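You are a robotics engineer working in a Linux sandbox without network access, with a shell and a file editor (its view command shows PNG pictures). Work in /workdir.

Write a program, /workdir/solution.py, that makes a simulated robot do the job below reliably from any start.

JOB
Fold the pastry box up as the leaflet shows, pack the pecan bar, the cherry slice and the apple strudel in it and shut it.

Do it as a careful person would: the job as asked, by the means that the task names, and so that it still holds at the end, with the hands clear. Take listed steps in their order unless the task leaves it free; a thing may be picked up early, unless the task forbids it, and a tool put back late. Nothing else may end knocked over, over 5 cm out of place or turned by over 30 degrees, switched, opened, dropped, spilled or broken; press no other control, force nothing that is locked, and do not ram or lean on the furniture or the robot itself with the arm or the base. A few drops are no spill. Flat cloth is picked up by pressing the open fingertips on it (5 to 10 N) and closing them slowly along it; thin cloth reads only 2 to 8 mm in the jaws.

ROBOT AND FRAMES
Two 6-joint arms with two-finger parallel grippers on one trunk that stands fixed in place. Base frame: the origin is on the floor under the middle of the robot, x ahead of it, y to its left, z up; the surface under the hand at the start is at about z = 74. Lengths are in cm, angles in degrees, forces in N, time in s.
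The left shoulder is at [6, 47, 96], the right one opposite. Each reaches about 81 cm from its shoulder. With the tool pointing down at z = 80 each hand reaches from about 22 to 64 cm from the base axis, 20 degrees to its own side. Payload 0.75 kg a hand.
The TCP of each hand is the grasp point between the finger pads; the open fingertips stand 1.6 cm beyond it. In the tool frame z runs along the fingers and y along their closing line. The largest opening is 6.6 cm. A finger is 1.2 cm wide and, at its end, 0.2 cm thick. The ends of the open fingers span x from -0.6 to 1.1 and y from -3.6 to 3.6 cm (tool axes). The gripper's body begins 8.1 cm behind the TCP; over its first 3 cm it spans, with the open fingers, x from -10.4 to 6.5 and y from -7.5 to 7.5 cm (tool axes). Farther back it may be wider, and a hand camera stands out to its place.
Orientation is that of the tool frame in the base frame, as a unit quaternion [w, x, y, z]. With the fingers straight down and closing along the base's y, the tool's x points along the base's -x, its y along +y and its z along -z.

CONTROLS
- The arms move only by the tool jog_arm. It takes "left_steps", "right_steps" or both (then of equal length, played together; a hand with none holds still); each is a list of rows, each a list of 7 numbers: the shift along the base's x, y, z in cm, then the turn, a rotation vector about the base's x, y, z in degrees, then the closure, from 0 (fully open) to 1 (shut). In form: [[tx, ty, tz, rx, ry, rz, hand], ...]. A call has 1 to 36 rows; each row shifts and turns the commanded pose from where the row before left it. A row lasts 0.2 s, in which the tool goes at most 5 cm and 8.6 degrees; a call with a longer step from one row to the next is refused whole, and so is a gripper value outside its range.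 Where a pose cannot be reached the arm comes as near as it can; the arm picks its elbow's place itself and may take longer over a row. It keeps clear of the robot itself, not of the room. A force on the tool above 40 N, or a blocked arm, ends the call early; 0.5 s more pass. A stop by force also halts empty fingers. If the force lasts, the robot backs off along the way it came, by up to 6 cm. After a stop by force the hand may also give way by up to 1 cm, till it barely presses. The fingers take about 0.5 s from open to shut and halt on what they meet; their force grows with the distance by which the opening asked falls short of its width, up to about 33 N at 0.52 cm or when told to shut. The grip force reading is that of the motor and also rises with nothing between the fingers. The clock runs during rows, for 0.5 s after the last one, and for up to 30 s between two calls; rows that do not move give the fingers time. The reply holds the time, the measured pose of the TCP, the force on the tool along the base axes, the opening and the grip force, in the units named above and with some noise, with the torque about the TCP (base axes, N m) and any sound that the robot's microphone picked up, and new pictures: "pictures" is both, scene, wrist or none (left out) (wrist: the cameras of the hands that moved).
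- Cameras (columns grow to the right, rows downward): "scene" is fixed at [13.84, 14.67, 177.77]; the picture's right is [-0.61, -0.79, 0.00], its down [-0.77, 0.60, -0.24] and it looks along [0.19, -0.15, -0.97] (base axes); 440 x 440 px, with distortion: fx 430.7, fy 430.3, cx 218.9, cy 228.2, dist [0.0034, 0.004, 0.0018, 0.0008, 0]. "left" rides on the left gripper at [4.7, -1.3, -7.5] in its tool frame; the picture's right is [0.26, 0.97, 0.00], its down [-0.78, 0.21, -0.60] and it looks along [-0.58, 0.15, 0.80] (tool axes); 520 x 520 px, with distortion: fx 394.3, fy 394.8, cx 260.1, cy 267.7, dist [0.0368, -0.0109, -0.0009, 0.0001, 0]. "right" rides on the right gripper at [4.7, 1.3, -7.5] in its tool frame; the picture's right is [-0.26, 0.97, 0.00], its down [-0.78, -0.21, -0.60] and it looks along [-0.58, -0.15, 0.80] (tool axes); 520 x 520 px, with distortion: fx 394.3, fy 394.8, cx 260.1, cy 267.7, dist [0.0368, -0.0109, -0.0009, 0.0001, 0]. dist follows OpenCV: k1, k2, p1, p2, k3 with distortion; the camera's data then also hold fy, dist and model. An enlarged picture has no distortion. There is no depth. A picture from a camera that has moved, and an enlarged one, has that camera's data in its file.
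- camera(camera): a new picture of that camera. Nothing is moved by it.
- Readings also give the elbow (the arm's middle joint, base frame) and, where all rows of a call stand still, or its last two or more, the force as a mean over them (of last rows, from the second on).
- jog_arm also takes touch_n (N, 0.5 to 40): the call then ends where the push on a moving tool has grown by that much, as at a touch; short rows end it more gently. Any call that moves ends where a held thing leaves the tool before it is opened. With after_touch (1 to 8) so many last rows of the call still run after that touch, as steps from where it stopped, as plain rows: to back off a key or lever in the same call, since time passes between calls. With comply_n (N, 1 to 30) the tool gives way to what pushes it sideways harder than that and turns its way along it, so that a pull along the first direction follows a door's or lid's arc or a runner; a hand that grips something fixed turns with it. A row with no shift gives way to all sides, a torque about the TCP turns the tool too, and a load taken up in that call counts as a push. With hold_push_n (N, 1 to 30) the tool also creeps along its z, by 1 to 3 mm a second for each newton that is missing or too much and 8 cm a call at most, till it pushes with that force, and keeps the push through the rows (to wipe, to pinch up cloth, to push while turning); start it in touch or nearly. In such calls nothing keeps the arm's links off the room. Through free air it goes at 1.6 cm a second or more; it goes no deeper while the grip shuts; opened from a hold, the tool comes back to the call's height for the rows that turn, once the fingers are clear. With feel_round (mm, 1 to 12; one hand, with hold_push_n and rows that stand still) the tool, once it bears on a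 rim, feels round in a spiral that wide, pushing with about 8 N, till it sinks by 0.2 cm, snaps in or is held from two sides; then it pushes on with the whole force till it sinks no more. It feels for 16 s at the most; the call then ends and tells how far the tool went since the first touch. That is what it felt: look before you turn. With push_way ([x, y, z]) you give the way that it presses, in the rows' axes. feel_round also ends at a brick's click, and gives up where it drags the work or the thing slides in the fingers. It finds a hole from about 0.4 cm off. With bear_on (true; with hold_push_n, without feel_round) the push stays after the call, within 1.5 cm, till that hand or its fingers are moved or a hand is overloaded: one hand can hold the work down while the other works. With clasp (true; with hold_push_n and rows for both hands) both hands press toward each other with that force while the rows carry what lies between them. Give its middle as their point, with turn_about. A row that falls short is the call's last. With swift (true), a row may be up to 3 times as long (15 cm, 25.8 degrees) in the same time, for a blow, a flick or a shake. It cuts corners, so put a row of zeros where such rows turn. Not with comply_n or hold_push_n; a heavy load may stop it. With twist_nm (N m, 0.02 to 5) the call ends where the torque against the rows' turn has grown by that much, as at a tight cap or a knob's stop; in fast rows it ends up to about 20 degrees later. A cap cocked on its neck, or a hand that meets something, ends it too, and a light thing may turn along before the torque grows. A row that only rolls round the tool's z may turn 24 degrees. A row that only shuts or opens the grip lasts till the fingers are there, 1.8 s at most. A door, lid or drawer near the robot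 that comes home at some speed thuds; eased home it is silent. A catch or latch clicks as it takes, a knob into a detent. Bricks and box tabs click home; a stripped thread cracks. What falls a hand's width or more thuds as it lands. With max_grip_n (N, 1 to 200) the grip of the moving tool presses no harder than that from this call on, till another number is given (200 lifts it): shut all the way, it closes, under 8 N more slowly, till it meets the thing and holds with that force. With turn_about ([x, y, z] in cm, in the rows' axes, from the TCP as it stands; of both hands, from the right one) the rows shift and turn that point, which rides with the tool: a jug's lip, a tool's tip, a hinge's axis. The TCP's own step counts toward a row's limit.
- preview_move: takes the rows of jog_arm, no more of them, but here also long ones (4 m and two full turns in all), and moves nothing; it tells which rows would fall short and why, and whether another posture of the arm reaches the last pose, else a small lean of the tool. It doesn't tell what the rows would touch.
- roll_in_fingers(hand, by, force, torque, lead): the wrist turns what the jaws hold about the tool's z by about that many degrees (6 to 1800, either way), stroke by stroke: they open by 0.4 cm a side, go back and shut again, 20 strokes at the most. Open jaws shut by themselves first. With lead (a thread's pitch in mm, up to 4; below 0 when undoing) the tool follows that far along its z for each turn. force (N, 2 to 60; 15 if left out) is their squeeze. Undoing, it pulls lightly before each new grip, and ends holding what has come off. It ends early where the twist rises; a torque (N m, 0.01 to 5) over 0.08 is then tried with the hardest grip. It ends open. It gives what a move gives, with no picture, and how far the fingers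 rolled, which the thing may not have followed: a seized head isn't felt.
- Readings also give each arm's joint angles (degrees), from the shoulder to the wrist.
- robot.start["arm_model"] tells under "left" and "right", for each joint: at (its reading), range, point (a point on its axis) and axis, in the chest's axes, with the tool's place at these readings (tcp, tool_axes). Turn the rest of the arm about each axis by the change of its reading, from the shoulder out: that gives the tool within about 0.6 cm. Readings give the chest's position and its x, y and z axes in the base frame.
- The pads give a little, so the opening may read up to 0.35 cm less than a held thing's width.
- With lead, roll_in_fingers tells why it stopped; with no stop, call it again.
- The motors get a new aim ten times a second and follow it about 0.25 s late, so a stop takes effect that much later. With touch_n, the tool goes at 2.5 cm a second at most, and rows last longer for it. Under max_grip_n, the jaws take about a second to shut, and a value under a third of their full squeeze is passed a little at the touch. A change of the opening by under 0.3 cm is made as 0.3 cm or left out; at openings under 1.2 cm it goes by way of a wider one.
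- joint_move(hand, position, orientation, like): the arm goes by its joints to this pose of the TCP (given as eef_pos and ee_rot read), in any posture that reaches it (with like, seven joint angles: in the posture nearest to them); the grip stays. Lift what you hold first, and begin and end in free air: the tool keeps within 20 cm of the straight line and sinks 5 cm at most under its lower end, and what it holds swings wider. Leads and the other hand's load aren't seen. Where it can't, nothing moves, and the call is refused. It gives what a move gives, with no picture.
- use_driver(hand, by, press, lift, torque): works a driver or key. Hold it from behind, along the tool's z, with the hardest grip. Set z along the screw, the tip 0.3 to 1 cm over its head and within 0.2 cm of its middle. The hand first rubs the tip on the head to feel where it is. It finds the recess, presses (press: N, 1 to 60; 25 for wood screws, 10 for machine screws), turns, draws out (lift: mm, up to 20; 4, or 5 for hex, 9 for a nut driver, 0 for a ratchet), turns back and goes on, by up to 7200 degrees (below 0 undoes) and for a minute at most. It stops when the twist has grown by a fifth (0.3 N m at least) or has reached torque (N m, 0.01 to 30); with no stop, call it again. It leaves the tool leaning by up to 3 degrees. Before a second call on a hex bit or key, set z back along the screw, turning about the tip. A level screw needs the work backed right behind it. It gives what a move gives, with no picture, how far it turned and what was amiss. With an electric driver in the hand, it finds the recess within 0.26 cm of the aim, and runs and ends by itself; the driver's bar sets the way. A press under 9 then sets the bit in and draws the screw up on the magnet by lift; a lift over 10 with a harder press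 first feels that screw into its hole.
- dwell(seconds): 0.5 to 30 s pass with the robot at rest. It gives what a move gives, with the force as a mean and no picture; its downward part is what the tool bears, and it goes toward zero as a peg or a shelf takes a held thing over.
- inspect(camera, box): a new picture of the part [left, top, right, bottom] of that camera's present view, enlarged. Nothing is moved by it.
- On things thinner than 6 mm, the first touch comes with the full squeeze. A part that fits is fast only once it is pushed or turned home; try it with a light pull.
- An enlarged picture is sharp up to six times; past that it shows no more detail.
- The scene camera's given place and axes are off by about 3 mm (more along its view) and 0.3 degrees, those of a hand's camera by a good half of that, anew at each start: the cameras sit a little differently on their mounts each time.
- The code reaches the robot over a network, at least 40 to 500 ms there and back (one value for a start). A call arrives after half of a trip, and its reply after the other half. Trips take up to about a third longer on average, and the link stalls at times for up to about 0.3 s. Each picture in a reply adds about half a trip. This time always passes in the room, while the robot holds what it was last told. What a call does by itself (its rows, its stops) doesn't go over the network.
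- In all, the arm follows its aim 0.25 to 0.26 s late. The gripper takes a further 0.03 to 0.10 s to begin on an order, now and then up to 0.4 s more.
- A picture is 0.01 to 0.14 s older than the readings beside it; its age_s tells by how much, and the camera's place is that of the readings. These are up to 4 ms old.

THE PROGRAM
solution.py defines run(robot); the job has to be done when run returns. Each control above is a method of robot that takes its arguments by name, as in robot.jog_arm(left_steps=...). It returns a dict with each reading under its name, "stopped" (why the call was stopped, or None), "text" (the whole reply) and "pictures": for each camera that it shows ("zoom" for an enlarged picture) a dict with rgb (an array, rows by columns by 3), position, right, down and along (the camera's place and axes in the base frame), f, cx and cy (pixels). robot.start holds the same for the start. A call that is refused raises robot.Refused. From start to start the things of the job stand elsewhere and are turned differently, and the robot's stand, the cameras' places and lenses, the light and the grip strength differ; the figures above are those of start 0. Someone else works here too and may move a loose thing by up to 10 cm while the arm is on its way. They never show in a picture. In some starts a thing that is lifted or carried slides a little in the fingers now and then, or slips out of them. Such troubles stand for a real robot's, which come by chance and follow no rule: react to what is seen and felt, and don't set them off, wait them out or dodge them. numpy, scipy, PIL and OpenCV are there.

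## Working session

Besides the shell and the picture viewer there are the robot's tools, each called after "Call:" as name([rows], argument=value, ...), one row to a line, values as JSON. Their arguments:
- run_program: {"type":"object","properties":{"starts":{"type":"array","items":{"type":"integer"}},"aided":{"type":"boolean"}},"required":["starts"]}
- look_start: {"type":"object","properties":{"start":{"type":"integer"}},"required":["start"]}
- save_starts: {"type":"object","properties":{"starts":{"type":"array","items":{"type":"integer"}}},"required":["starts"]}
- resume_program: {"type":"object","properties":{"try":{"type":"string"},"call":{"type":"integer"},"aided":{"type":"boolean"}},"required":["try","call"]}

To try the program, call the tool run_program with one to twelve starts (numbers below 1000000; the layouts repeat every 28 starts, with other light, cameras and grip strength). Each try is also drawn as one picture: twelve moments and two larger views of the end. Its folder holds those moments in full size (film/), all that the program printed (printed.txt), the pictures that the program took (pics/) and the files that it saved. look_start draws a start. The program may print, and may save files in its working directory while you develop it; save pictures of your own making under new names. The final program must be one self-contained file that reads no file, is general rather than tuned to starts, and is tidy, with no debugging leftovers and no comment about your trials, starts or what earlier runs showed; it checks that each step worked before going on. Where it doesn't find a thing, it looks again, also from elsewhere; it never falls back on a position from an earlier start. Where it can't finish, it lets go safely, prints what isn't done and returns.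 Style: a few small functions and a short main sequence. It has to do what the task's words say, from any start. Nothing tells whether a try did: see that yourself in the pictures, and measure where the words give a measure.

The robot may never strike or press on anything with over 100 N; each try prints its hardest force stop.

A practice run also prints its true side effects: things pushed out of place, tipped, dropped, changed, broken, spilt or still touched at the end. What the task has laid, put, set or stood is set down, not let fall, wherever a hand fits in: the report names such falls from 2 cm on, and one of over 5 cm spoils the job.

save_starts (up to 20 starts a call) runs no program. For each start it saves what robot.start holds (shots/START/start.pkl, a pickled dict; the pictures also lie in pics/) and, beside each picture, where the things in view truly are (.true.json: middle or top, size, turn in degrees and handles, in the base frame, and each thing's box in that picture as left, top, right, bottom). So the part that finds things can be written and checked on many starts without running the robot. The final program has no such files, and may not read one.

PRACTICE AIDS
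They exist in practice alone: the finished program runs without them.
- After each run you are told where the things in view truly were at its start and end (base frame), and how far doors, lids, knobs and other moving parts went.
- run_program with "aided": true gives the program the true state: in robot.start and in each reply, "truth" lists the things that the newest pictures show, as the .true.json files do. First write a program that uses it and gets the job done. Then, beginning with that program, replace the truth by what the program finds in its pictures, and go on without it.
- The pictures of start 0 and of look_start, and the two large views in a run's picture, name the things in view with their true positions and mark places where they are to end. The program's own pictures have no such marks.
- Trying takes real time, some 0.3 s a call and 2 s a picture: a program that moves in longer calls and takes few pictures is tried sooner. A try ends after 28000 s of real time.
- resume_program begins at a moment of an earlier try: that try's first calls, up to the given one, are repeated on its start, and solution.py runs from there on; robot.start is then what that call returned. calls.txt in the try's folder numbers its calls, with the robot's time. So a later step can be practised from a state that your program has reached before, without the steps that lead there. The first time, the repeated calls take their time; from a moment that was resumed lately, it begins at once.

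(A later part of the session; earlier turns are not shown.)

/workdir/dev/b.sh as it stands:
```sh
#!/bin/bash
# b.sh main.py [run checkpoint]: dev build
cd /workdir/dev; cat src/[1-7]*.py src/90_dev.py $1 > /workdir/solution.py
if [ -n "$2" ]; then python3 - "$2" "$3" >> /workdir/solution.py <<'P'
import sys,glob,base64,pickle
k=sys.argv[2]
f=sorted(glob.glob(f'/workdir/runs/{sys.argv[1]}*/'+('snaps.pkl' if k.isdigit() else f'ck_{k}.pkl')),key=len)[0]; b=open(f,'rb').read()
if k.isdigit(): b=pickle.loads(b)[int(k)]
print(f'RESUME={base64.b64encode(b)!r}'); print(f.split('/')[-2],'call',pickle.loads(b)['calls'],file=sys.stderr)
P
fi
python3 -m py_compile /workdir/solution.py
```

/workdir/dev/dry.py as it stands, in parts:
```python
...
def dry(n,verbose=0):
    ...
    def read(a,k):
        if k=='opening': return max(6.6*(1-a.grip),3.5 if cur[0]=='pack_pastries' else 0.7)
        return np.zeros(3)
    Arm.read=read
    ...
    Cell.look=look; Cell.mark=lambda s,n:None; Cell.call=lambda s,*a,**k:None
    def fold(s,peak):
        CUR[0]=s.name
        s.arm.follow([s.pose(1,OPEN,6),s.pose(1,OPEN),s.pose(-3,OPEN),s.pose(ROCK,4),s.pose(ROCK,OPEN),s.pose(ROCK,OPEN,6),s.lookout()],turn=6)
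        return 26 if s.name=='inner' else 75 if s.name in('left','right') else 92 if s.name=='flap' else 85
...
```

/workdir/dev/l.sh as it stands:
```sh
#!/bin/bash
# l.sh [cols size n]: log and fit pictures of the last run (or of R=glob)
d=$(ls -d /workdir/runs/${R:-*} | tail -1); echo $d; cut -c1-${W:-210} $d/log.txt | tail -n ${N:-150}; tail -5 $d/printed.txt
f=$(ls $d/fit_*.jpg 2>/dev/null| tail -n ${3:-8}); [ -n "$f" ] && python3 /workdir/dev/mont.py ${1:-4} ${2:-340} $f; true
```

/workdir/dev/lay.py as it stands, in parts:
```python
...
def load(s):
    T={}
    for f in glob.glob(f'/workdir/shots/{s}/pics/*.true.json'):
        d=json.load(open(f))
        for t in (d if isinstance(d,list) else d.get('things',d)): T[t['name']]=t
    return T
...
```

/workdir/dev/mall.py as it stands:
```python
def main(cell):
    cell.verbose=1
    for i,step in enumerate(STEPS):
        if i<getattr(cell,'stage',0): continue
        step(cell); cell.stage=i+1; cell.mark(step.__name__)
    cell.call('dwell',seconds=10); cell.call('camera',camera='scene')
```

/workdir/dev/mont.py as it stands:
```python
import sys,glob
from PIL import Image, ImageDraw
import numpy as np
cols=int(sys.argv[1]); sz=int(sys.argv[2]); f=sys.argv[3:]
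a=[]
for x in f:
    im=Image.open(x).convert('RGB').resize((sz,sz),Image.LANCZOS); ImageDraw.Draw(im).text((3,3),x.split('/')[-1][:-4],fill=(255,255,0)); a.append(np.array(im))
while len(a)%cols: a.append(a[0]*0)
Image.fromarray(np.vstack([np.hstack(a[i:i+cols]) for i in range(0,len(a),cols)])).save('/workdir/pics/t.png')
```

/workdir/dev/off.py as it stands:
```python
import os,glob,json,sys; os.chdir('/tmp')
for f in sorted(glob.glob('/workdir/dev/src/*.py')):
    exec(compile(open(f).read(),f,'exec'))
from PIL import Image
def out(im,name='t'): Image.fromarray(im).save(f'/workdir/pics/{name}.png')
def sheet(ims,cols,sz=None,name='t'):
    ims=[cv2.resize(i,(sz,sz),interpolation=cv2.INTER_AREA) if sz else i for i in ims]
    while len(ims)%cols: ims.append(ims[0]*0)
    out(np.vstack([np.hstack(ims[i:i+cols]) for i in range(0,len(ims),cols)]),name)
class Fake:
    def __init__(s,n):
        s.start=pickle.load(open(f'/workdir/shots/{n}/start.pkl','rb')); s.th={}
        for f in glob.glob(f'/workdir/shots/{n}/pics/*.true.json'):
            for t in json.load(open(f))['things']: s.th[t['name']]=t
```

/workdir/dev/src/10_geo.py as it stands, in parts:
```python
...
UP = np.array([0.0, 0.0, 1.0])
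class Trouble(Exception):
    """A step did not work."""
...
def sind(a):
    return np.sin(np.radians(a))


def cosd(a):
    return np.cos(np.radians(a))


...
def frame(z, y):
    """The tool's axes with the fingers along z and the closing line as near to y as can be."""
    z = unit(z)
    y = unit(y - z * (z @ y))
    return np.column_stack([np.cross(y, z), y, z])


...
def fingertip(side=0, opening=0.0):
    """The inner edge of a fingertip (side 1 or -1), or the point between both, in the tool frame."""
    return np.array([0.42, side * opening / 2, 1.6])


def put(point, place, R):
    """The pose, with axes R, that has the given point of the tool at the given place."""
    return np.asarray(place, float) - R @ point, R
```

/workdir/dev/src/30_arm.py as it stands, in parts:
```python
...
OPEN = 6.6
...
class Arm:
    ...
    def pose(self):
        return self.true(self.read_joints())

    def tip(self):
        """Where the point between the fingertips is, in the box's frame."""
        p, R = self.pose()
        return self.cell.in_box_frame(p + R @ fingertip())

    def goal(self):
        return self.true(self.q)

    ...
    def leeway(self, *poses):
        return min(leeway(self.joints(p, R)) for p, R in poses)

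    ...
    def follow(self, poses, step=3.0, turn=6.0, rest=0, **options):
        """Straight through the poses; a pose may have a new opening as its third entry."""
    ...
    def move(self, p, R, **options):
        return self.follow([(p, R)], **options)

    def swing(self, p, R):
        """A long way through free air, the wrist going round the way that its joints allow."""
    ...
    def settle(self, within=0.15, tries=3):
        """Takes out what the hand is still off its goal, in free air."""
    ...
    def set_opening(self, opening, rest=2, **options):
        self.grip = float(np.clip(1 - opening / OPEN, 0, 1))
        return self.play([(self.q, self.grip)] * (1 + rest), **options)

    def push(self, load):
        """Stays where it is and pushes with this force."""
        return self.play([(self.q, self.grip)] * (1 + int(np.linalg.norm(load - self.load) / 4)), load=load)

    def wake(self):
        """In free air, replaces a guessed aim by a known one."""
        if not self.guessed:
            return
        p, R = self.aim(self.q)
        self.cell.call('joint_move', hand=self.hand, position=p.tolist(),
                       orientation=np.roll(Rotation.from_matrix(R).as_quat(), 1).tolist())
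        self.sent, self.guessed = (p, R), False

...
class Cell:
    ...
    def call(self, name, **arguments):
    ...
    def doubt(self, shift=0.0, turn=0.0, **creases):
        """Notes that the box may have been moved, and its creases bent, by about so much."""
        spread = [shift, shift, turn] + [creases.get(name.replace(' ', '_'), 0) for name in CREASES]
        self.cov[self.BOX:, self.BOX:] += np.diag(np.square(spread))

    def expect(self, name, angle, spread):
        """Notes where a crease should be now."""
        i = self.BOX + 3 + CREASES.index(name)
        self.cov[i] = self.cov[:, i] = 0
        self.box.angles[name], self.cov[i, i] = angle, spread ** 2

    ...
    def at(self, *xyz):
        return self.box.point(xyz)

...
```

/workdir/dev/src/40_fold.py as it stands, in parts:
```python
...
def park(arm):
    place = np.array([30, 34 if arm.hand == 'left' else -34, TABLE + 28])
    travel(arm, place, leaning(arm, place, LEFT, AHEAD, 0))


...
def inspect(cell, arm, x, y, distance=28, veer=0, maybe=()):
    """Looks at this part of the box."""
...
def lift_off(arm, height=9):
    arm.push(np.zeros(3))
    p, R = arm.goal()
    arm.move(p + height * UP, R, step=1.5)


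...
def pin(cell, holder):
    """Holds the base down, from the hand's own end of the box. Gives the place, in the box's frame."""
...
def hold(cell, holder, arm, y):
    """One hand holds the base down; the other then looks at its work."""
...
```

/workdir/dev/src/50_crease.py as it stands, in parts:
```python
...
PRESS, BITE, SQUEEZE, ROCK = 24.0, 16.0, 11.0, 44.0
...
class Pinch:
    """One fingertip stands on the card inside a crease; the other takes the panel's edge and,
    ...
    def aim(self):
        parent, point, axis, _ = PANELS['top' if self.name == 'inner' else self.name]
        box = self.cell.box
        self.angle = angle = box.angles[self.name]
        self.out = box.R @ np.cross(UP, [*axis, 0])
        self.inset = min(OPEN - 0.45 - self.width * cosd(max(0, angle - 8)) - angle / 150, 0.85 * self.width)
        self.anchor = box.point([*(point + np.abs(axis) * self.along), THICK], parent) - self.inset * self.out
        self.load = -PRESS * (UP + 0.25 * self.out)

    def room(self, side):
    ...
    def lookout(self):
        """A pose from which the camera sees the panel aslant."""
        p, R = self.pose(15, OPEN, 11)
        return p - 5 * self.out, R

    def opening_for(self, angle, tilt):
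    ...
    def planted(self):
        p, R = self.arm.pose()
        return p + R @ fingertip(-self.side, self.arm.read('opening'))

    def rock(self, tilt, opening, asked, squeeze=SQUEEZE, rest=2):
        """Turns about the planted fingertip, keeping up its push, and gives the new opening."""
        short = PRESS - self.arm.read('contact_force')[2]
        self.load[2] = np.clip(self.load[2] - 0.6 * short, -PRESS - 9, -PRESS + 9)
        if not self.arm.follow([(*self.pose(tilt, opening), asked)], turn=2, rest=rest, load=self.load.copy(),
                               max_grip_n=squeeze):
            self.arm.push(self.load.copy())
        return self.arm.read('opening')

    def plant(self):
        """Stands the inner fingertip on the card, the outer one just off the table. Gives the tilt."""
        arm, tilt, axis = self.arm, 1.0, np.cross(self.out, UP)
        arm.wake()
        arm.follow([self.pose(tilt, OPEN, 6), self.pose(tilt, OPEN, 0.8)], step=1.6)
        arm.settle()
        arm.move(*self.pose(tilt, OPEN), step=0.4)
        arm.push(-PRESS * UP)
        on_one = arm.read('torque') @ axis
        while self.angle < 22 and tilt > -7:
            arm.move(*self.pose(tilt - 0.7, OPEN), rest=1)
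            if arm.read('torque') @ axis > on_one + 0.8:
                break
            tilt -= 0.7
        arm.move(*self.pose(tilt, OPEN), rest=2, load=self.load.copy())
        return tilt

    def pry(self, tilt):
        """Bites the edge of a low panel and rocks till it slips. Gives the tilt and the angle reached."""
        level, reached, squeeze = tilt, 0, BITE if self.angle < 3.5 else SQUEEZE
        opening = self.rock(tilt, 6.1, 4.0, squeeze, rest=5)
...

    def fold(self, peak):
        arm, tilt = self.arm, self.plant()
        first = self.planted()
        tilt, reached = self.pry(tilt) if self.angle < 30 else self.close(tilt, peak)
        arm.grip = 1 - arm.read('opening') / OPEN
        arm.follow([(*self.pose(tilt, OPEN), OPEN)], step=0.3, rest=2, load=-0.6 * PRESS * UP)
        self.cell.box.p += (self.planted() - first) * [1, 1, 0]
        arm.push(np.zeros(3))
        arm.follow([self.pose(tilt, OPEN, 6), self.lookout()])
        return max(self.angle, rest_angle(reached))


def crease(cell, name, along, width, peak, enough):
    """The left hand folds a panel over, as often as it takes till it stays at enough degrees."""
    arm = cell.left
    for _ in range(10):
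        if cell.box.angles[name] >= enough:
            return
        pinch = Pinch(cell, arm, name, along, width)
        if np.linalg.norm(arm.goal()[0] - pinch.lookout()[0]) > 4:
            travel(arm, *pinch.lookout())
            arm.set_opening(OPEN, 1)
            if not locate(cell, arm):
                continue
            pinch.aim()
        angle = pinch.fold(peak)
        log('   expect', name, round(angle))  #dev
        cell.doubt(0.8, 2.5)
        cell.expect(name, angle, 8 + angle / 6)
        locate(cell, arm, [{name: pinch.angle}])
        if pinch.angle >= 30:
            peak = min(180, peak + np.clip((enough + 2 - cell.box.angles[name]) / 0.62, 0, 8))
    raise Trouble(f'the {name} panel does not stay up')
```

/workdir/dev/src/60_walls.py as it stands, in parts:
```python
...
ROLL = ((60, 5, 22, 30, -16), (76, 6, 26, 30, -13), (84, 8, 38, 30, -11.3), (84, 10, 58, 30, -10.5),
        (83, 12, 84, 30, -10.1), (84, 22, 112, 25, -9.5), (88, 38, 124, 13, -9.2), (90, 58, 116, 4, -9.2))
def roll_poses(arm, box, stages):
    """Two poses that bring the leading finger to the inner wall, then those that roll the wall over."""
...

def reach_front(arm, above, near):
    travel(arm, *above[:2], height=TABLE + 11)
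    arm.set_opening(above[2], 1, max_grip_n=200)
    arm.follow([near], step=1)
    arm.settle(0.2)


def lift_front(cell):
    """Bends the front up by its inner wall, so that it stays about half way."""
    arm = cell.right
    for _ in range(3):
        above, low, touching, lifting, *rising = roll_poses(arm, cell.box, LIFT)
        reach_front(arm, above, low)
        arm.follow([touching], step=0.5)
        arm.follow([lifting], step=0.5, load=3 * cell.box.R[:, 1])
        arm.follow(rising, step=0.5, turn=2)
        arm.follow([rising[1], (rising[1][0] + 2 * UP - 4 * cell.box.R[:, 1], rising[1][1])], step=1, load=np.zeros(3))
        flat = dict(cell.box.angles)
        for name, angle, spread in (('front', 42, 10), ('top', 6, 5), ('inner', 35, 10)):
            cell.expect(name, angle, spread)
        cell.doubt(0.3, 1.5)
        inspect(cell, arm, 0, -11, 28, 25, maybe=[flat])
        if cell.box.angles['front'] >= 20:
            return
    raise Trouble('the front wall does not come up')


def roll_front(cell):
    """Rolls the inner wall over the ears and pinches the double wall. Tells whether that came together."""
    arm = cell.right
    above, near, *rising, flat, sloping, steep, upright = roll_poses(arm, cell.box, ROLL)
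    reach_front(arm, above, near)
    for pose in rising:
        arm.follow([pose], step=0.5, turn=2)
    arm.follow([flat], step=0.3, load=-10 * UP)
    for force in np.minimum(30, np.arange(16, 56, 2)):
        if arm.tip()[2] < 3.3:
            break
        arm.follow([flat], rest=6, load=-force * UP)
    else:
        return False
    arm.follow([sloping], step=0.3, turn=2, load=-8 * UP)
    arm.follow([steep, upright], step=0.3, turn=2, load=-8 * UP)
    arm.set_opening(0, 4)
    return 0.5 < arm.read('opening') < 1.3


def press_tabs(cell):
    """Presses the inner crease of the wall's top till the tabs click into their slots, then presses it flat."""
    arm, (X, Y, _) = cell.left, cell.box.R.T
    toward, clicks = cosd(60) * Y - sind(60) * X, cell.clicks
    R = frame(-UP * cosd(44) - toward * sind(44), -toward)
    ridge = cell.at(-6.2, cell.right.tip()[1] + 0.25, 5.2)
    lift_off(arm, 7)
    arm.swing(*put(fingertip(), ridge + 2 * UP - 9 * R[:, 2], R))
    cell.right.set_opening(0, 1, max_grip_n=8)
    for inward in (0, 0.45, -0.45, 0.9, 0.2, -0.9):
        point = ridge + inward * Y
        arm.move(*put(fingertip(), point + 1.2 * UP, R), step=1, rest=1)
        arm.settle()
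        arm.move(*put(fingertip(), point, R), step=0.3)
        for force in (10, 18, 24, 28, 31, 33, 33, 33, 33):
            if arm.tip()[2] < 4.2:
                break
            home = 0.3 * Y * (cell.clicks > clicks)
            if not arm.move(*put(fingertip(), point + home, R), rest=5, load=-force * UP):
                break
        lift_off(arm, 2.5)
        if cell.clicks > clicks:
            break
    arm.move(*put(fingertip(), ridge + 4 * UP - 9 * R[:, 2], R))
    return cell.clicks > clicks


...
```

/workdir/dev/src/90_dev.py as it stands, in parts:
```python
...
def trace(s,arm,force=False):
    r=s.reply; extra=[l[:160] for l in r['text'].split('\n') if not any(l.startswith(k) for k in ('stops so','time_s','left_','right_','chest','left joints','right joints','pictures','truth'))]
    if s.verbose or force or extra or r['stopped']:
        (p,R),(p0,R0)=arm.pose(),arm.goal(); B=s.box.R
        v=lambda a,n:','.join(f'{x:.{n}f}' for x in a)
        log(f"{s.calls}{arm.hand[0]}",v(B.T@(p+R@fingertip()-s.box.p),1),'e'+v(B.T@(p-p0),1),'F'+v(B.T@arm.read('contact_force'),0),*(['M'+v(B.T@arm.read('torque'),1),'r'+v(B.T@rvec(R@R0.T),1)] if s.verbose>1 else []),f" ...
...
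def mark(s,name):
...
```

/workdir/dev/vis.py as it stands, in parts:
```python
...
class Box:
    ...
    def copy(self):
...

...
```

```bash
cd /workdir/dev; ./l.sh 4 400 8
```

```text
/workdir/runs/078_start12
605l -7.6,23.0,8.1 e-0.2,-0.1,-0.5 F3,-0,-6 w6.60/0  front=89.5 top=77.8 inner=101.1 lid=-4.9 flap=93.9 left=88.9 LFE=89.6 LBE=94.2 LW=83.8 right=88.7 RFE=89.6 RBE=93.3 @42.9,7.9,-9 z78.7 tilt12 
608l -7.6,23.0,8.1 e-0.2,-0.1,-0.5 F3,-0,-6 w6.60/0  back=-3.0 lid=-5.4 z79.1 tilt17  4.44 times; it has an f, cx and cy of its own
609l -3.5,23.1,11.9 e0.0,0.1,-0.2 F12,-2,-3 w6.60/0  back=-3.3 lid=-4.8 @47.6,7.3,-9 z87.3 tilt46 
611l -3.5,23.1,11.9 e0.0,0.1,-0.2 F12,-2,-3 w6.60/0   z87.3 tilt46  4.44 times; it has an f, cx and cy of its own
==== end call 611 t 1211.6 front=89.5 top=77.8 inner=101.1 back=-3.3 lid=-4.8 flap=93.9 left=88.9 LFE=89.6 LBE=94.2 LW=83.6 right=88.7 RFE=89.6 RBE=93.3 @47.6,7.3,-9 z87.3 tilt46
```

View /workdir/pics/t.png

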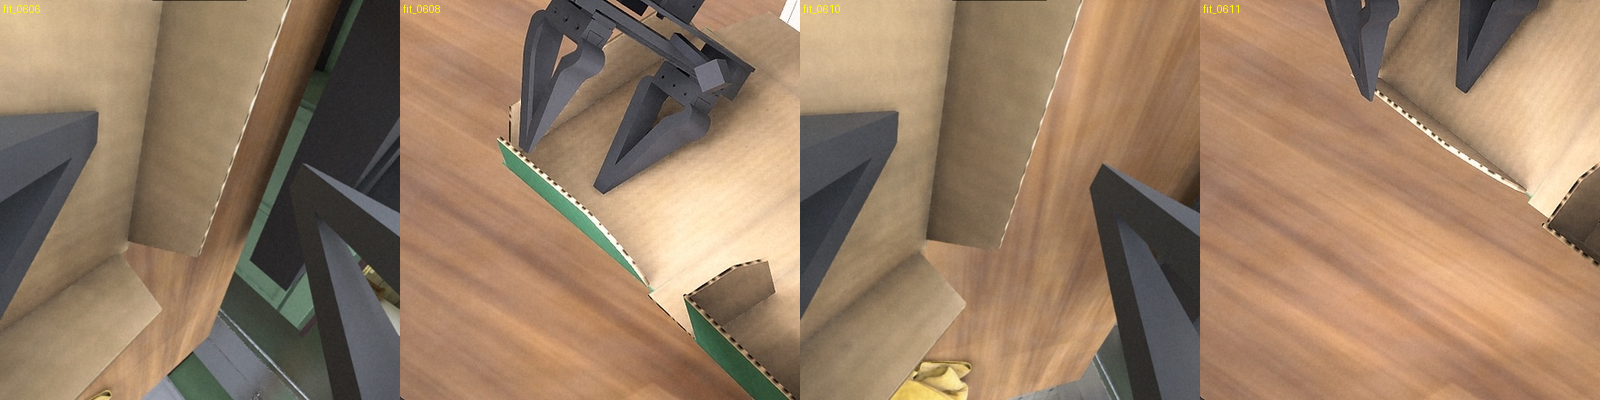

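```bash
cd /workdir/dev; cat > m1.py <<'E'
def main(cell):
    cell.verbose=1; arm=cell.left
    p,R=arm.goal()
    arm.follow([(p+0.9*UP,R)],step=0.2)
    arm.follow([(p+6*UP,R)])
    cell.call('camera',camera='scene'); cell.trace(arm)
E
./b.sh m1.py 075_start12 604
```

```text
075_start12 call 604
```

Call:
resume_program(try="075_start12", call=604, aided=true)

```text
start 12: the program ran to its end; ended at 1211 s after 3 calls; force stops 0; side effects: bake box lid is still touched; picture: runs/079_start12/film.png
truly, at the start (base frame, cm): pastry box middle [46.0, 18.5, 74.1], turned -2.0 degrees; pecan bar middle [42.7, -21.4, 75.6], turned 134.0 degrees; pastry box inside top [46.0, 18.6, 74.3], turned -2.0 degrees; cherry slice middle [37.5, -16.1, 75.5], turned 134.0 degrees; apple strudel middle [32.4, -10.8, 75.8], turned 132.0 degrees; baking tray middle [37.5, -16.1, 74.5], turned 134.0 degrees; pastry box left side middle [35.3, 18.9, 74.1], turned to 0.0 degrees (shut 90.0, open 0.0); pastry box left front ear middle [34.9, 7.5, 74.1], turned to -0.0 degrees (shut 90.0, open 0.0); pastry box front wall middle [45.5, 7.3, 74.1], turned to -0.0 degrees (shut 90.0, open 0.0); pastry box wall top middle [45.4, 4.7, 74.1], turned to -0.0 degrees (shut 90.0, open 0.0); pastry box left back ear middle [35.8, 30.0, 74.1], turned to 0.0 degrees (shut 90.0, open 0.0); pastry box inner wall middle [45.3, 2.2, 74.1], turned to -0.0 degrees (shut 90.0, open 0.0); pastry box back wall middle [46.4, 29.6, 74.1], turned to -0.0 degrees (shut 90.0, open 0.0); pastry box right side middle [56.6, 18.0, 74.1], turned to 0.0 degrees (shut 90.0, open 0.0); pastry box right front ear middle [56.2, 6.6, 74.1], turned to -0.0 degrees (shut 90.0, open 0.0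); pastry box left lid wing middle [37.2, 41.0, 74.1], turned to 0.0 degrees (shut 90.0, open 0.0)
truly, at the end (base frame, cm): pastry box middle [42.9, 8.0, 79.0], turned -9.0 degrees; pecan bar middle [42.7, -21.4, 75.6], turned 134.0 degrees; pastry box inside top [42.9, 8.1, 79.2], turned -9.0 degrees; cherry slice middle [37.5, -16.1, 75.5], turned 134.0 degrees; apple strudel middle [32.4, -10.8, 75.8], turned 132.0 degrees; pastry box left lid wing middle [37.7, 31.1, 80.6], turned to 83.7 degrees (shut 90.0, open 0.0); pastry box lid middle [45.9, 29.5, 80.9], turned to -5.2 degrees (shut 90.0, open 0.0); pastry box lid flap middle [46.7, 37.7, 82.8], turned to 93.9 degrees (shut 90.0, open 0.0); pastry box back wall middle [44.3, 19.0, 80.6], turned to -2.7 degrees (shut 90.0, open 0.0); pastry box left back ear middle [37.7, 16.9, 81.0], turned to 94.2 degrees (shut 90.0, open 0.0); pastry box right lid wing middle [55.2, 28.3, 83.2], turned to 0.1 degrees (shut 90.0, open 0.0); pastry box right back ear middle [49.0, 15.1, 83.9], turned to 93.3 degrees (shut 90.0, open 0.0); pastry box left side middle [34.2, 9.0, 79.2], turned to 88.9 degrees (shut 90.0, open 0.0); pastry box right side middle [50.4, 6.4, 83.2], turned to 88.7 degrees (shut 90.0, open 0.0); box leaflet middle [71.2, 19.7, 87.3], turned -98.0 degrees; pastry box wall top middle [40.7, -1.0, 82.1], turned to 77.8 degrees (shut 90.0, open 0.0)
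truly, parts that move: pastry box left side turns from 90 (shut) to 0 (open) degrees: 0 at the start, 0 to 88.9 on the way, 88.9 at the end; pastry box left front ear turns from 90 (shut) to 0 (open) degrees: -0 at the start, -0 to -0 on the way, -0 at the end; pastry box front wall turns from 90 (shut) to 0 (open) degrees: -0 at the start, -0 to 89.5 on the way, 89.5 at the end; pastry box wall top turns from 90 (shut) to 0 (open) degrees: -0 at the start, -0 to 77.8 on the way, 77.8 at the end; pastry box left back ear turns from 90 (shut) to 0 (open) degrees: 0 at the start, 0 to 94.2 on the way, 94.2 at the end; pastry box inner wall turns from 90 (shut) to 0 (open) degrees: -0 at the start, -0 to -0 on the way, -0 at the end; pastry box back wall turns from 90 (shut) to 0 (open) degrees: -0 at the start, -2.7 to -0 on the way, -2.7 at the end; pastry box right side turns from 90 (shut) to 0 (open) degrees: 0 at the start, 0 to 88.7 on the way, 88.7 at the end
```

```bash
cd /workdir/dev; ./l.sh
```

```text
/workdir/runs/079_start12
605l -7.6,23.0,3.1 e-0.2,-0.1,-0.4 F9,-2,-7 w6.60/0  front=89.5 top=77.8 inner=101.1 flap=93.9 left=88.9 LFE=89.6 LBE=94.2 LW=83.8 right=88.7 RFE=89.6 RBE=93.3 @42.5,7.8,-9 z74.7 tilt3 
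606l -7.6,23.1,8.1 e-0.2,0.0,-0.5 F1,-0,-7 w6.60/0  back=-2.6 lid=-4.9 z78.8 tilt13 
607l -7.6,23.1,8.1 e-0.2,0.0,-0.5 F1,-0,-7 w6.60/0   z78.9 tilt15  taken
==== end call 607 t 1209.7 front=89.5 top=77.8 inner=101.1 back=-2.7 lid=-5.1 flap=93.9 left=88.9 LFE=89.6 LBE=94.2 LW=83.7 right=88.7 RFE=89.6 RBE=93.3 @42.9,8.0,-9 z78.9 tilt15
```

```bash
cd /workdir/dev; cat > m1.py <<'E'
def main(cell):
    cell.verbose=1; arm=cell.left
    pinch=Pinch(cell,arm,'left wing',23,3.7)
    p,R=arm.goal(); pinch.anchor=p+R@fingertip(-pinch.side,OPEN)
    arm.follow([pinch.pose(8,OPEN)],turn=5,load=-8*UP)
    arm.follow([pinch.pose(8,OPEN,6)],load=0*UP)
    cell.call('camera',camera='scene'); cell.trace(arm)
E
./b.sh m1.py 075_start12 604
```

```text
075_start12 call 604
```

Call:
resume_program(try="075_start12", call=604, aided=true)

```text
start 12: the program ran to its end; ended at 1211 s after 3 calls; force stops 0; side effects: none; picture: runs/080_start12/film.png
truly, at the start (base frame, cm): pastry box middle [46.0, 18.5, 74.1], turned -2.0 degrees; pecan bar middle [42.7, -21.4, 75.6], turned 134.0 degrees; pastry box inside top [46.0, 18.6, 74.3], turned -2.0 degrees; cherry slice middle [37.5, -16.1, 75.5], turned 134.0 degrees; apple strudel middle [32.4, -10.8, 75.8], turned 132.0 degrees; baking tray middle [37.5, -16.1, 74.5], turned 134.0 degrees; pastry box left side middle [35.3, 18.9, 74.1], turned to 0.0 degrees (shut 90.0, open 0.0); pastry box left front ear middle [34.9, 7.5, 74.1], turned to -0.0 degrees (shut 90.0, open 0.0); pastry box front wall middle [45.5, 7.3, 74.1], turned to -0.0 degrees (shut 90.0, open 0.0); pastry box wall top middle [45.4, 4.7, 74.1], turned to -0.0 degrees (shut 90.0, open 0.0); pastry box left back ear middle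 [35.8, 30.0, 74.1], turned to 0.0 degrees (shut 90.0, open 0.0); pastry box inner wall middle [45.3, 2.2, 74.1], turned to -0.0 degrees (shut 90.0, open 0.0); pastry box back wall middle [46.4, 29.6, 74.1], turned to -0.0 degrees (shut 90.0, open 0.0); pastry box right side middle [56.6, 18.0, 74.1], turned to 0.0 degrees (shut 90.0, open 0.0); pastry box right front ear middle [56.2, 6.6, 74.1], turned to -0.0 degrees (shut 90.0, open 0.0); pastry box left lid wing middle [37.2, 41.0, 74.1], turned to 0.0 degrees (shut 90.0, open 0.0)
truly, at the end (base frame, cm): pastry box middle [42.7, 7.7, 74.2], turned -9.0 degrees; pecan bar middle [42.7, -21.4, 75.6], turned 134.0 degrees; pastry box inside top [42.7, 7.9, 74.3], turned -9.0 degrees; cherry slice middle [37.5, -16.1, 75.5], turned 134.0 degrees; apple strudel middle [32.4, -10.8, 75.8], turned 132.0 degrees; pastry box left lid wing middle [38.2, 30.8, 75.9], turned to 83.8 degrees (shut 90.0, open 0.0); pastry box lid middle [46.2, 29.2, 74.1], turned to 0.0 degrees (shut 90.0, open 0.0); pastry box lid flap middle [47.5, 37.4, 76.0], turned to 93.9 degrees (shut 90.0, open 0.0); pastry box left back ear middle [38.2, 16.9, 76.4], turned to 94.2 degrees (shut 90.0, open 0.0); pastry box back wall middle [44.5, 18.7, 74.2], turned to -0.0 degrees (shut 90.0, open 0.0); pastry box right lid wing middle [55.8, 28.0, 74.2], turned to 0.1 degrees (shut 90.0, open 0.0); pastry box right back ear middle [49.9, 15.1, 76.5], turned to 93.3 degrees (shut 90.0, open 0.0); pastry box left side middle [34.3, 9.1, 76.4], turned to 88.9 degrees (shut 90.0, open 0.0); pastry box right side middle [51.0, 6.3, 76.4], turned to 88.7 degrees (shut 90.0, open 0.0); pastry box wall top middle [41.3, -0.8, 78.7], turned to 77.8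 degrees (shut 90.0, open 0.0); pastry box front wall middle [41.2, -1.1, 76.4], turned to 89.5 degrees (shut 90.0, open 0.0)
truly, parts that move: pastry box left side turns from 90 (shut) to 0 (open) degrees: 0 at the start, 0 to 88.9 on the way, 88.9 at the end; pastry box left front ear turns from 90 (shut) to 0 (open) degrees: -0 at the start, -0 to -0 on the way, -0 at the end; pastry box front wall turns from 90 (shut) to 0 (open) degrees: -0 at the start, -0 to 89.5 on the way, 89.5 at the end; pastry box wall top turns from 90 (shut) to 0 (open) degrees: -0 at the start, -0 to 77.8 on the way, 77.8 at the end; pastry box left back ear turns from 90 (shut) to 0 (open) degrees: 0 at the start, 0 to 94.2 on the way, 94.2 at the end; pastry box inner wall turns from 90 (shut) to 0 (open) degrees: -0 at the start, -0 to -0 on the way, -0 at the end; pastry box back wall turns from 90 (shut) to 0 (open) degrees: -0 at the start, -0 to -0 on the way, -0 at the end; pastry box right side turns from 90 (shut) to 0 (open) degrees: 0 at the start, 0 to 88.7 on the way, 88.7 at the end
```

```bash
cd /workdir/dev; ./l.sh
```

```text
/workdir/runs/080_start12
605l -8.4,23.0,0.7 e-0.1,-0.1,-0.0 F5,-2,2 w6.56/0  front=89.5 top=77.8 inner=101.1 flap=93.9 left=88.9 LFE=89.6 LBE=94.2 LW=83.8 right=88.7 RFE=89.6 RBE=93.3 @42.7,7.7,-9 
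606l -8.2,22.9,6.7 e0.0,-0.1,-0.0 F0,-0,-7 w6.60/0   
607l -8.2,22.9,6.7 e0.0,-0.1,-0.0 F0,-0,-7 w6.60/0    taken
==== end call 607 t 1210.4 front=89.5 top=77.8 inner=101.1 flap=93.9 left=88.9 LFE=89.6 LBE=94.2 LW=83.8 right=88.7 RFE=89.6 RBE=93.3 @42.7,7.7,-9
```

```bash
cd /workdir/dev; cat > ed.py <<'E'
def sub(f,a,b):
    f='/workdir/dev/src/'+[x for x in __import__('os').listdir('/workdir/dev/src') if x.startswith(str(f))][0]
    s=open(f).read(); assert s.count(a)==1,(f,a,s.count(a)); open(f,'w').write(s.replace(a,b))
def cut(f,a,b,new):
    f='/workdir/dev/src/'+[x for x in __import__('os').listdir('/workdir/dev/src') if x.startswith(str(f))][0]
    s=open(f).read(); assert s.count(a)==1,(f,a,s.count(a)); i=s.index(a); j=s.index(b,i) if b else len(s); open(f,'w').write(s[:i]+new+s[j:])
E
python3 - <<'E'
from ed import *
sub(30,'''    def wake(self):
''','''    def firmer(self, force):
        """The load that brings the downward push that is felt nearer to this force."""
        down = 0.65 * (force - self.read('contact_force')[2]) - self.load[2]
        return np.array([*self.load[:2], -np.clip(down, force - 9, force + 12)])

    def wake(self):
''')
sub(50,"        self.load = -PRESS * (UP + 0.25 * self.out)\n","")
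sub(50,"""        p, R = self.pose(15, OPEN, 11)
        return p - 5 * self.out, R
""","""        views = [self.pose(tilt, OPEN, 14) for tilt in range(0, 31, 5)]
        views = [(p + 4 * self.out, R) for p, R in views]
        return max(views, key=lambda pose: min(12, self.arm.leeway(pose)))
""")
sub(50,"sees the panel aslant.","looks down on the panel's edge.")
sub(50,"""        short = PRESS - self.arm.read('contact_force')[2]
        self.load[2] = np.clip(self.load[2] - 0.6 * short, -PRESS - 9, -PRESS + 9)
        if not self.arm.follow([(*self.pose(tilt, opening), asked)], turn=2, rest=rest, load=self.load.copy(),
                               max_grip_n=squeeze):
            self.arm.push(self.load.copy())
""","""        load = self.arm.firmer(PRESS)
        if not self.arm.follow([(*self.pose(tilt, opening), asked)], turn=2, rest=rest, load=load, max_grip_n=squeeze):
            self.arm.push(load)
""")
sub(50,"def plant(self):","def plant(self, gap):")
sub(50,"the outer one just off the table. Gives the tilt.","the outer one off the table by gap degrees. Gives the tilt.")
sub(50,"""            arm.move(*self.pose(tilt - 0.7, OPEN), rest=1)
            if arm.read('torque') @ axis > on_one + 0.8:
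                break
            tilt -= 0.7
        arm.move(*self.pose(tilt, OPEN), rest=2, load=self.load.copy())
""","""            tilt -= 0.7
            arm.move(*self.pose(tilt, OPEN), rest=1)
            if arm.read('torque') @ axis > on_one + 0.8:
                tilt += gap
                break
        arm.move(*self.pose(tilt, OPEN), rest=2, load=-PRESS * (UP + 0.25 * self.out))
""")
sub(50,"""    def fold(self, peak):
        arm, tilt = self.arm, self.plant()
""","""    def fold(self, peak, gap):
        \"\"\"Gives the angle at which the panel should stay. The tip leaves the card upright, or it may take it along.\"\"\"
        arm, tilt = self.arm, self.plant(gap)
""")
sub(50,"""        self.cell.box.p += (self.planted() - first) * [1, 1, 0]
        arm.push(np.zeros(3))
        arm.follow([self.pose(tilt, OPEN, 6), self.lookout()])
""","""        arm.move(*self.pose(8, OPEN), turn=5, rest=1, load=-8 * UP)
        self.cell.box.p += (self.planted() - first) * [1, 1, 0]
        arm.push(np.zeros(3))
        arm.follow([self.pose(8, OPEN, 6), self.lookout()])
""")
sub(50,"    for _ in range(10):\n","    for gap in (0.35, 0.35, 0.1, 0.6) * 3:\n")
sub(50,"pinch.fold(peak)","pinch.fold(peak, gap)")
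cut(60,"def roll_front(cell):","    reach_front(arm, above, near)\n    for pose",'''def roll_front(arm, poses):
    """Rolls the inner wall over the ears and pinches the double wall. Tells whether that came together."""
    above, near, *rising, flat, sloping, steep, upright = poses
''')
sub(60,"""    for pose in rising:
        arm.follow([pose], step=0.5, turn=2)
""","""    arm.follow(rising, step=0.5, turn=2)
""")
cut(60,"def press_tabs(cell):",None,'''def press_down(arm, forces, done):
    """Pushes with these forces in turn till done, or till the fingertips slip off the wall."""
    for force in forces:
        if done() or arm.tip()[2] < 4.45 or not arm.move(*arm.goal(), rest=5, load=arm.firmer(force)):
            return


def press_tabs(cell):
    """The left hand presses the wall's top till the tabs click into their slots, and then presses it flat."""
    arm, holder, (X, Y, _) = cell.left, cell.right, cell.box.R.T
    toward, clicks = cosd(60) * Y - sind(60) * X, cell.clicks
    R = frame(-UP * cosd(44) - toward * sind(44), -toward)
    ridge = cell.at(-6.2, holder.tip()[1] + 0.25, 5.1)
    lift_off(arm, 7)
    arm.swing(*put(fingertip(), ridge + 2 * UP - 9 * R[:, 2], R))
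    for squeeze in (8, 2):
        if holder.read('grip_force') > 12:
            holder.set_opening(0, 3, max_grip_n=squeeze)
    for inward in (0, -0.3, 0.3, 0, -0.6, 0.6):
        point = ridge + inward * Y
        arm.move(*put(fingertip(), point + 1.2 * UP, R), step=1, rest=1)
        arm.settle()
        arm.move(*put(fingertip(), point, R), step=0.3)
        press_down(arm, (10, 18, 24, 27, 29, 31, 31, 31, 31), lambda: cell.clicks > clicks)
        if cell.clicks > clicks:
            cell.mark('clicked')  #dev
            holder.push(np.zeros(3))
            holder.set_opening(3)
            press_down(arm, (27, 30, 31, 31, 31, 31), lambda: False)
        lift_off(arm, 2.5)
        if cell.clicks > clicks:
            break
    arm.move(*put(fingertip(), ridge + 4 * UP - 9 * R[:, 2], R))
    return cell.clicks > clicks


def lock_front(cell):
    """Rolls the front wall over the ears and locks its tabs."""
    arm = cell.right
    for _ in range(3):
        hold(cell, cell.left, arm, -9)
        poses = roll_poses(arm, cell.box, ROLL)
        if roll_front(arm, poses) and press_tabs(cell):
            lift_off(arm)
            cell.doubt(0.6, 2)
            for name in ('front', 'top', 'inner', 'left', 'right', 'left front ear', 'right front ear'):
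                cell.expect(name, 89, 1)
            return
        if not cell.left.load.any():
            pin(cell, cell.left)
        arm.follow(poses[-4:1:-1], step=0.5, turn=3, load=np.zeros(3), max_grip_n=200)
        lift_off(arm, 6)
        lift_off(cell.left)
        park(cell.left)
        cell.doubt(0.6, 2, left=4, right=4)
        for name, angle in (('front', 50), ('top', 25), ('inner', 65)):
            cell.expect(name, angle, 15)
        inspect(cell, arm, 0, -9, 28, 25, maybe=[{'front': 88, 'top': 30, 'inner': 110}])
    raise Trouble('the tabs of the front wall do not lock')
''')
E
sed -i 's/def fold(s,peak):/def fold(s,peak,gap):/; s/s.pose(ROCK,OPEN,6),s.lookout/s.pose(8,OPEN),s.pose(8,OPEN,6),s.lookout/' dry.py; python3 dry.py 2>&1 | grep -E "lee|!!|stand|tray:|Error|File" | cut -c1-200; grep -n "stop" ../runs/075_start3/log.txt ../runs/075_start4/log.txt | cut -c1-220; grep -nE "force|blocked" ../runs/075_start3/log.txt ../runs/075_start4/log.txt | cut -c1-220
```

```text
  File "/workdir/dev/dry.py", line 71, in <module>
  File "/workdir/dev/dry.py", line 64, in dry
  File "/workdir/dev/src/78_main.py", line 50, in fold_front
  File "/workdir/dev/src/60_walls.py", line 166, in lock_front
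  File "/workdir/dev/dry.py", line 50, in pt
  File "/workdir/dev/src/60_walls.py", line 140, in press_tabs
ValueError: The truth value of an array with more than one element is ambiguous. Use a.any() or a.all()
../runs/075_start3/log.txt:738:709l 6.8,23.0,0.2 e-2.0,-0.0,0.0 F-0,-0,2 w6.28/0  RW=40.0 stopped in row 2 (left hand): the force on the tool passed its limit at 48 N (the readings stopped in row 2 (left hand): the force
../runs/075_start3/log.txt:772:742l 7.4,23.0,0.2 e-1.4,0.0,-0.0 F-3,1,6 w6.50/0  RW=40.0 @38.9,2.7,-1 stopped in row 3 (left hand): the force on the tool passed its limit at 45 N (the readings stopped in row 3 (left hand
../runs/075_start3/log.txt:787:757l 7.3,23.0,0.2 e-1.5,-0.0,-0.1 F-4,1,7 w6.46/0  RW=40.0 stopped in row 3 (left hand): the force on the tool passed its limit at 47 N (the readings stopped in row 3 (left hand): the force
../runs/075_start4/log.txt:127:124l -7.4,0.1,1.0 e-0.4,0.0,0.2 F3,-2,1 w1.32/1 a43 ask1.3 goal1.4 left=118.3 @42.8,13.7,-5 stopped in row 6 (left hand): the held thing left the tool; the commanded pose is now the  stoppe
../runs/075_start4/log.txt:229:223l 7.1,2.8,0.9 e0.1,-0.2,0.2 F-1,1,4 w1.26/0 a43 ask1.3 goal1.4 right=124.9 stopped in row 6 (left hand): the force on the tool passed its limit at 40 N (the readings stopped in row 6 (le
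../runs/075_start3/log.txt:738:709l 6.8,23.0,0.2 e-2.0,-0.0,0.0 F-0,-0,2 w6.28/0  RW=40.0 stopped in row 2 (left hand): the force on the tool passed its limit at 48 N (the readings stopped in row 2 (left hand): the force
../runs/075_start3/log.txt:772:742l 7.4,23.0,0.2 e-1.4,0.0,-0.0 F-3,1,6 w6.50/0  RW=40.0 @38.9,2.7,-1 stopped in row 3 (left hand): the force on the tool passed its limit at 45 N (the readings stopped in row 3 (left hand
../runs/075_start3/log.txt:787:757l 7.3,23.0,0.2 e-1.5,-0.0,-0.1 F-4,1,7 w6.46/0  RW=40.0 stopped in row 3 (left hand): the force on the tool passed its limit at 47 N (the readings stopped in row 3 (left hand): the force
../runs/075_start4/log.txt:229:223l 7.1,2.8,0.9 e0.1,-0.2,0.2 F-1,1,4 w1.26/0 a43 ask1.3 goal1.4 right=124.9 stopped in row 6 (left hand): the force on the tool passed its limit at 40 N (the readings stopped in row 6 (le
```

```bash
cd /workdir/dev; sed -i "s/        return np.zeros(3)$/        return 0 if k=='grip_force' else np.zeros(3)/" dry.py; python3 dry.py 2>&1 | grep -E "lee|!!|stand|tray:|Error|File" | cut -c1-200; ./b.sh mall.py
```

```text
7 (39,14.5,-11|7.1) (39,10.0,0|12.0) (42,4.0,0|8.0) lee:take_pastry=5.1 
12 (39,19.5,-11|2.1) (39,12.5,0|1.7) (42,9.0,-10|2.6) lee:creaseright wing=3.7 lee:fold_earinner=5.0 tray:lift_front=0.5 
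13 (39,19.5,-11|1.8) (39,13.0,0|2.1) (42,9.0,-10|2.4) lee:creaseright wing=3.7 lee:fold_earinner=5.0 
19 (39,20.5,-11|0.7) (39,13.5,0|1.7) (42,9.5,-11|2.4) lee:creaseright wing=2.9 lee:fold_earinner=3.4 tray:lift_front=-0.2 
```

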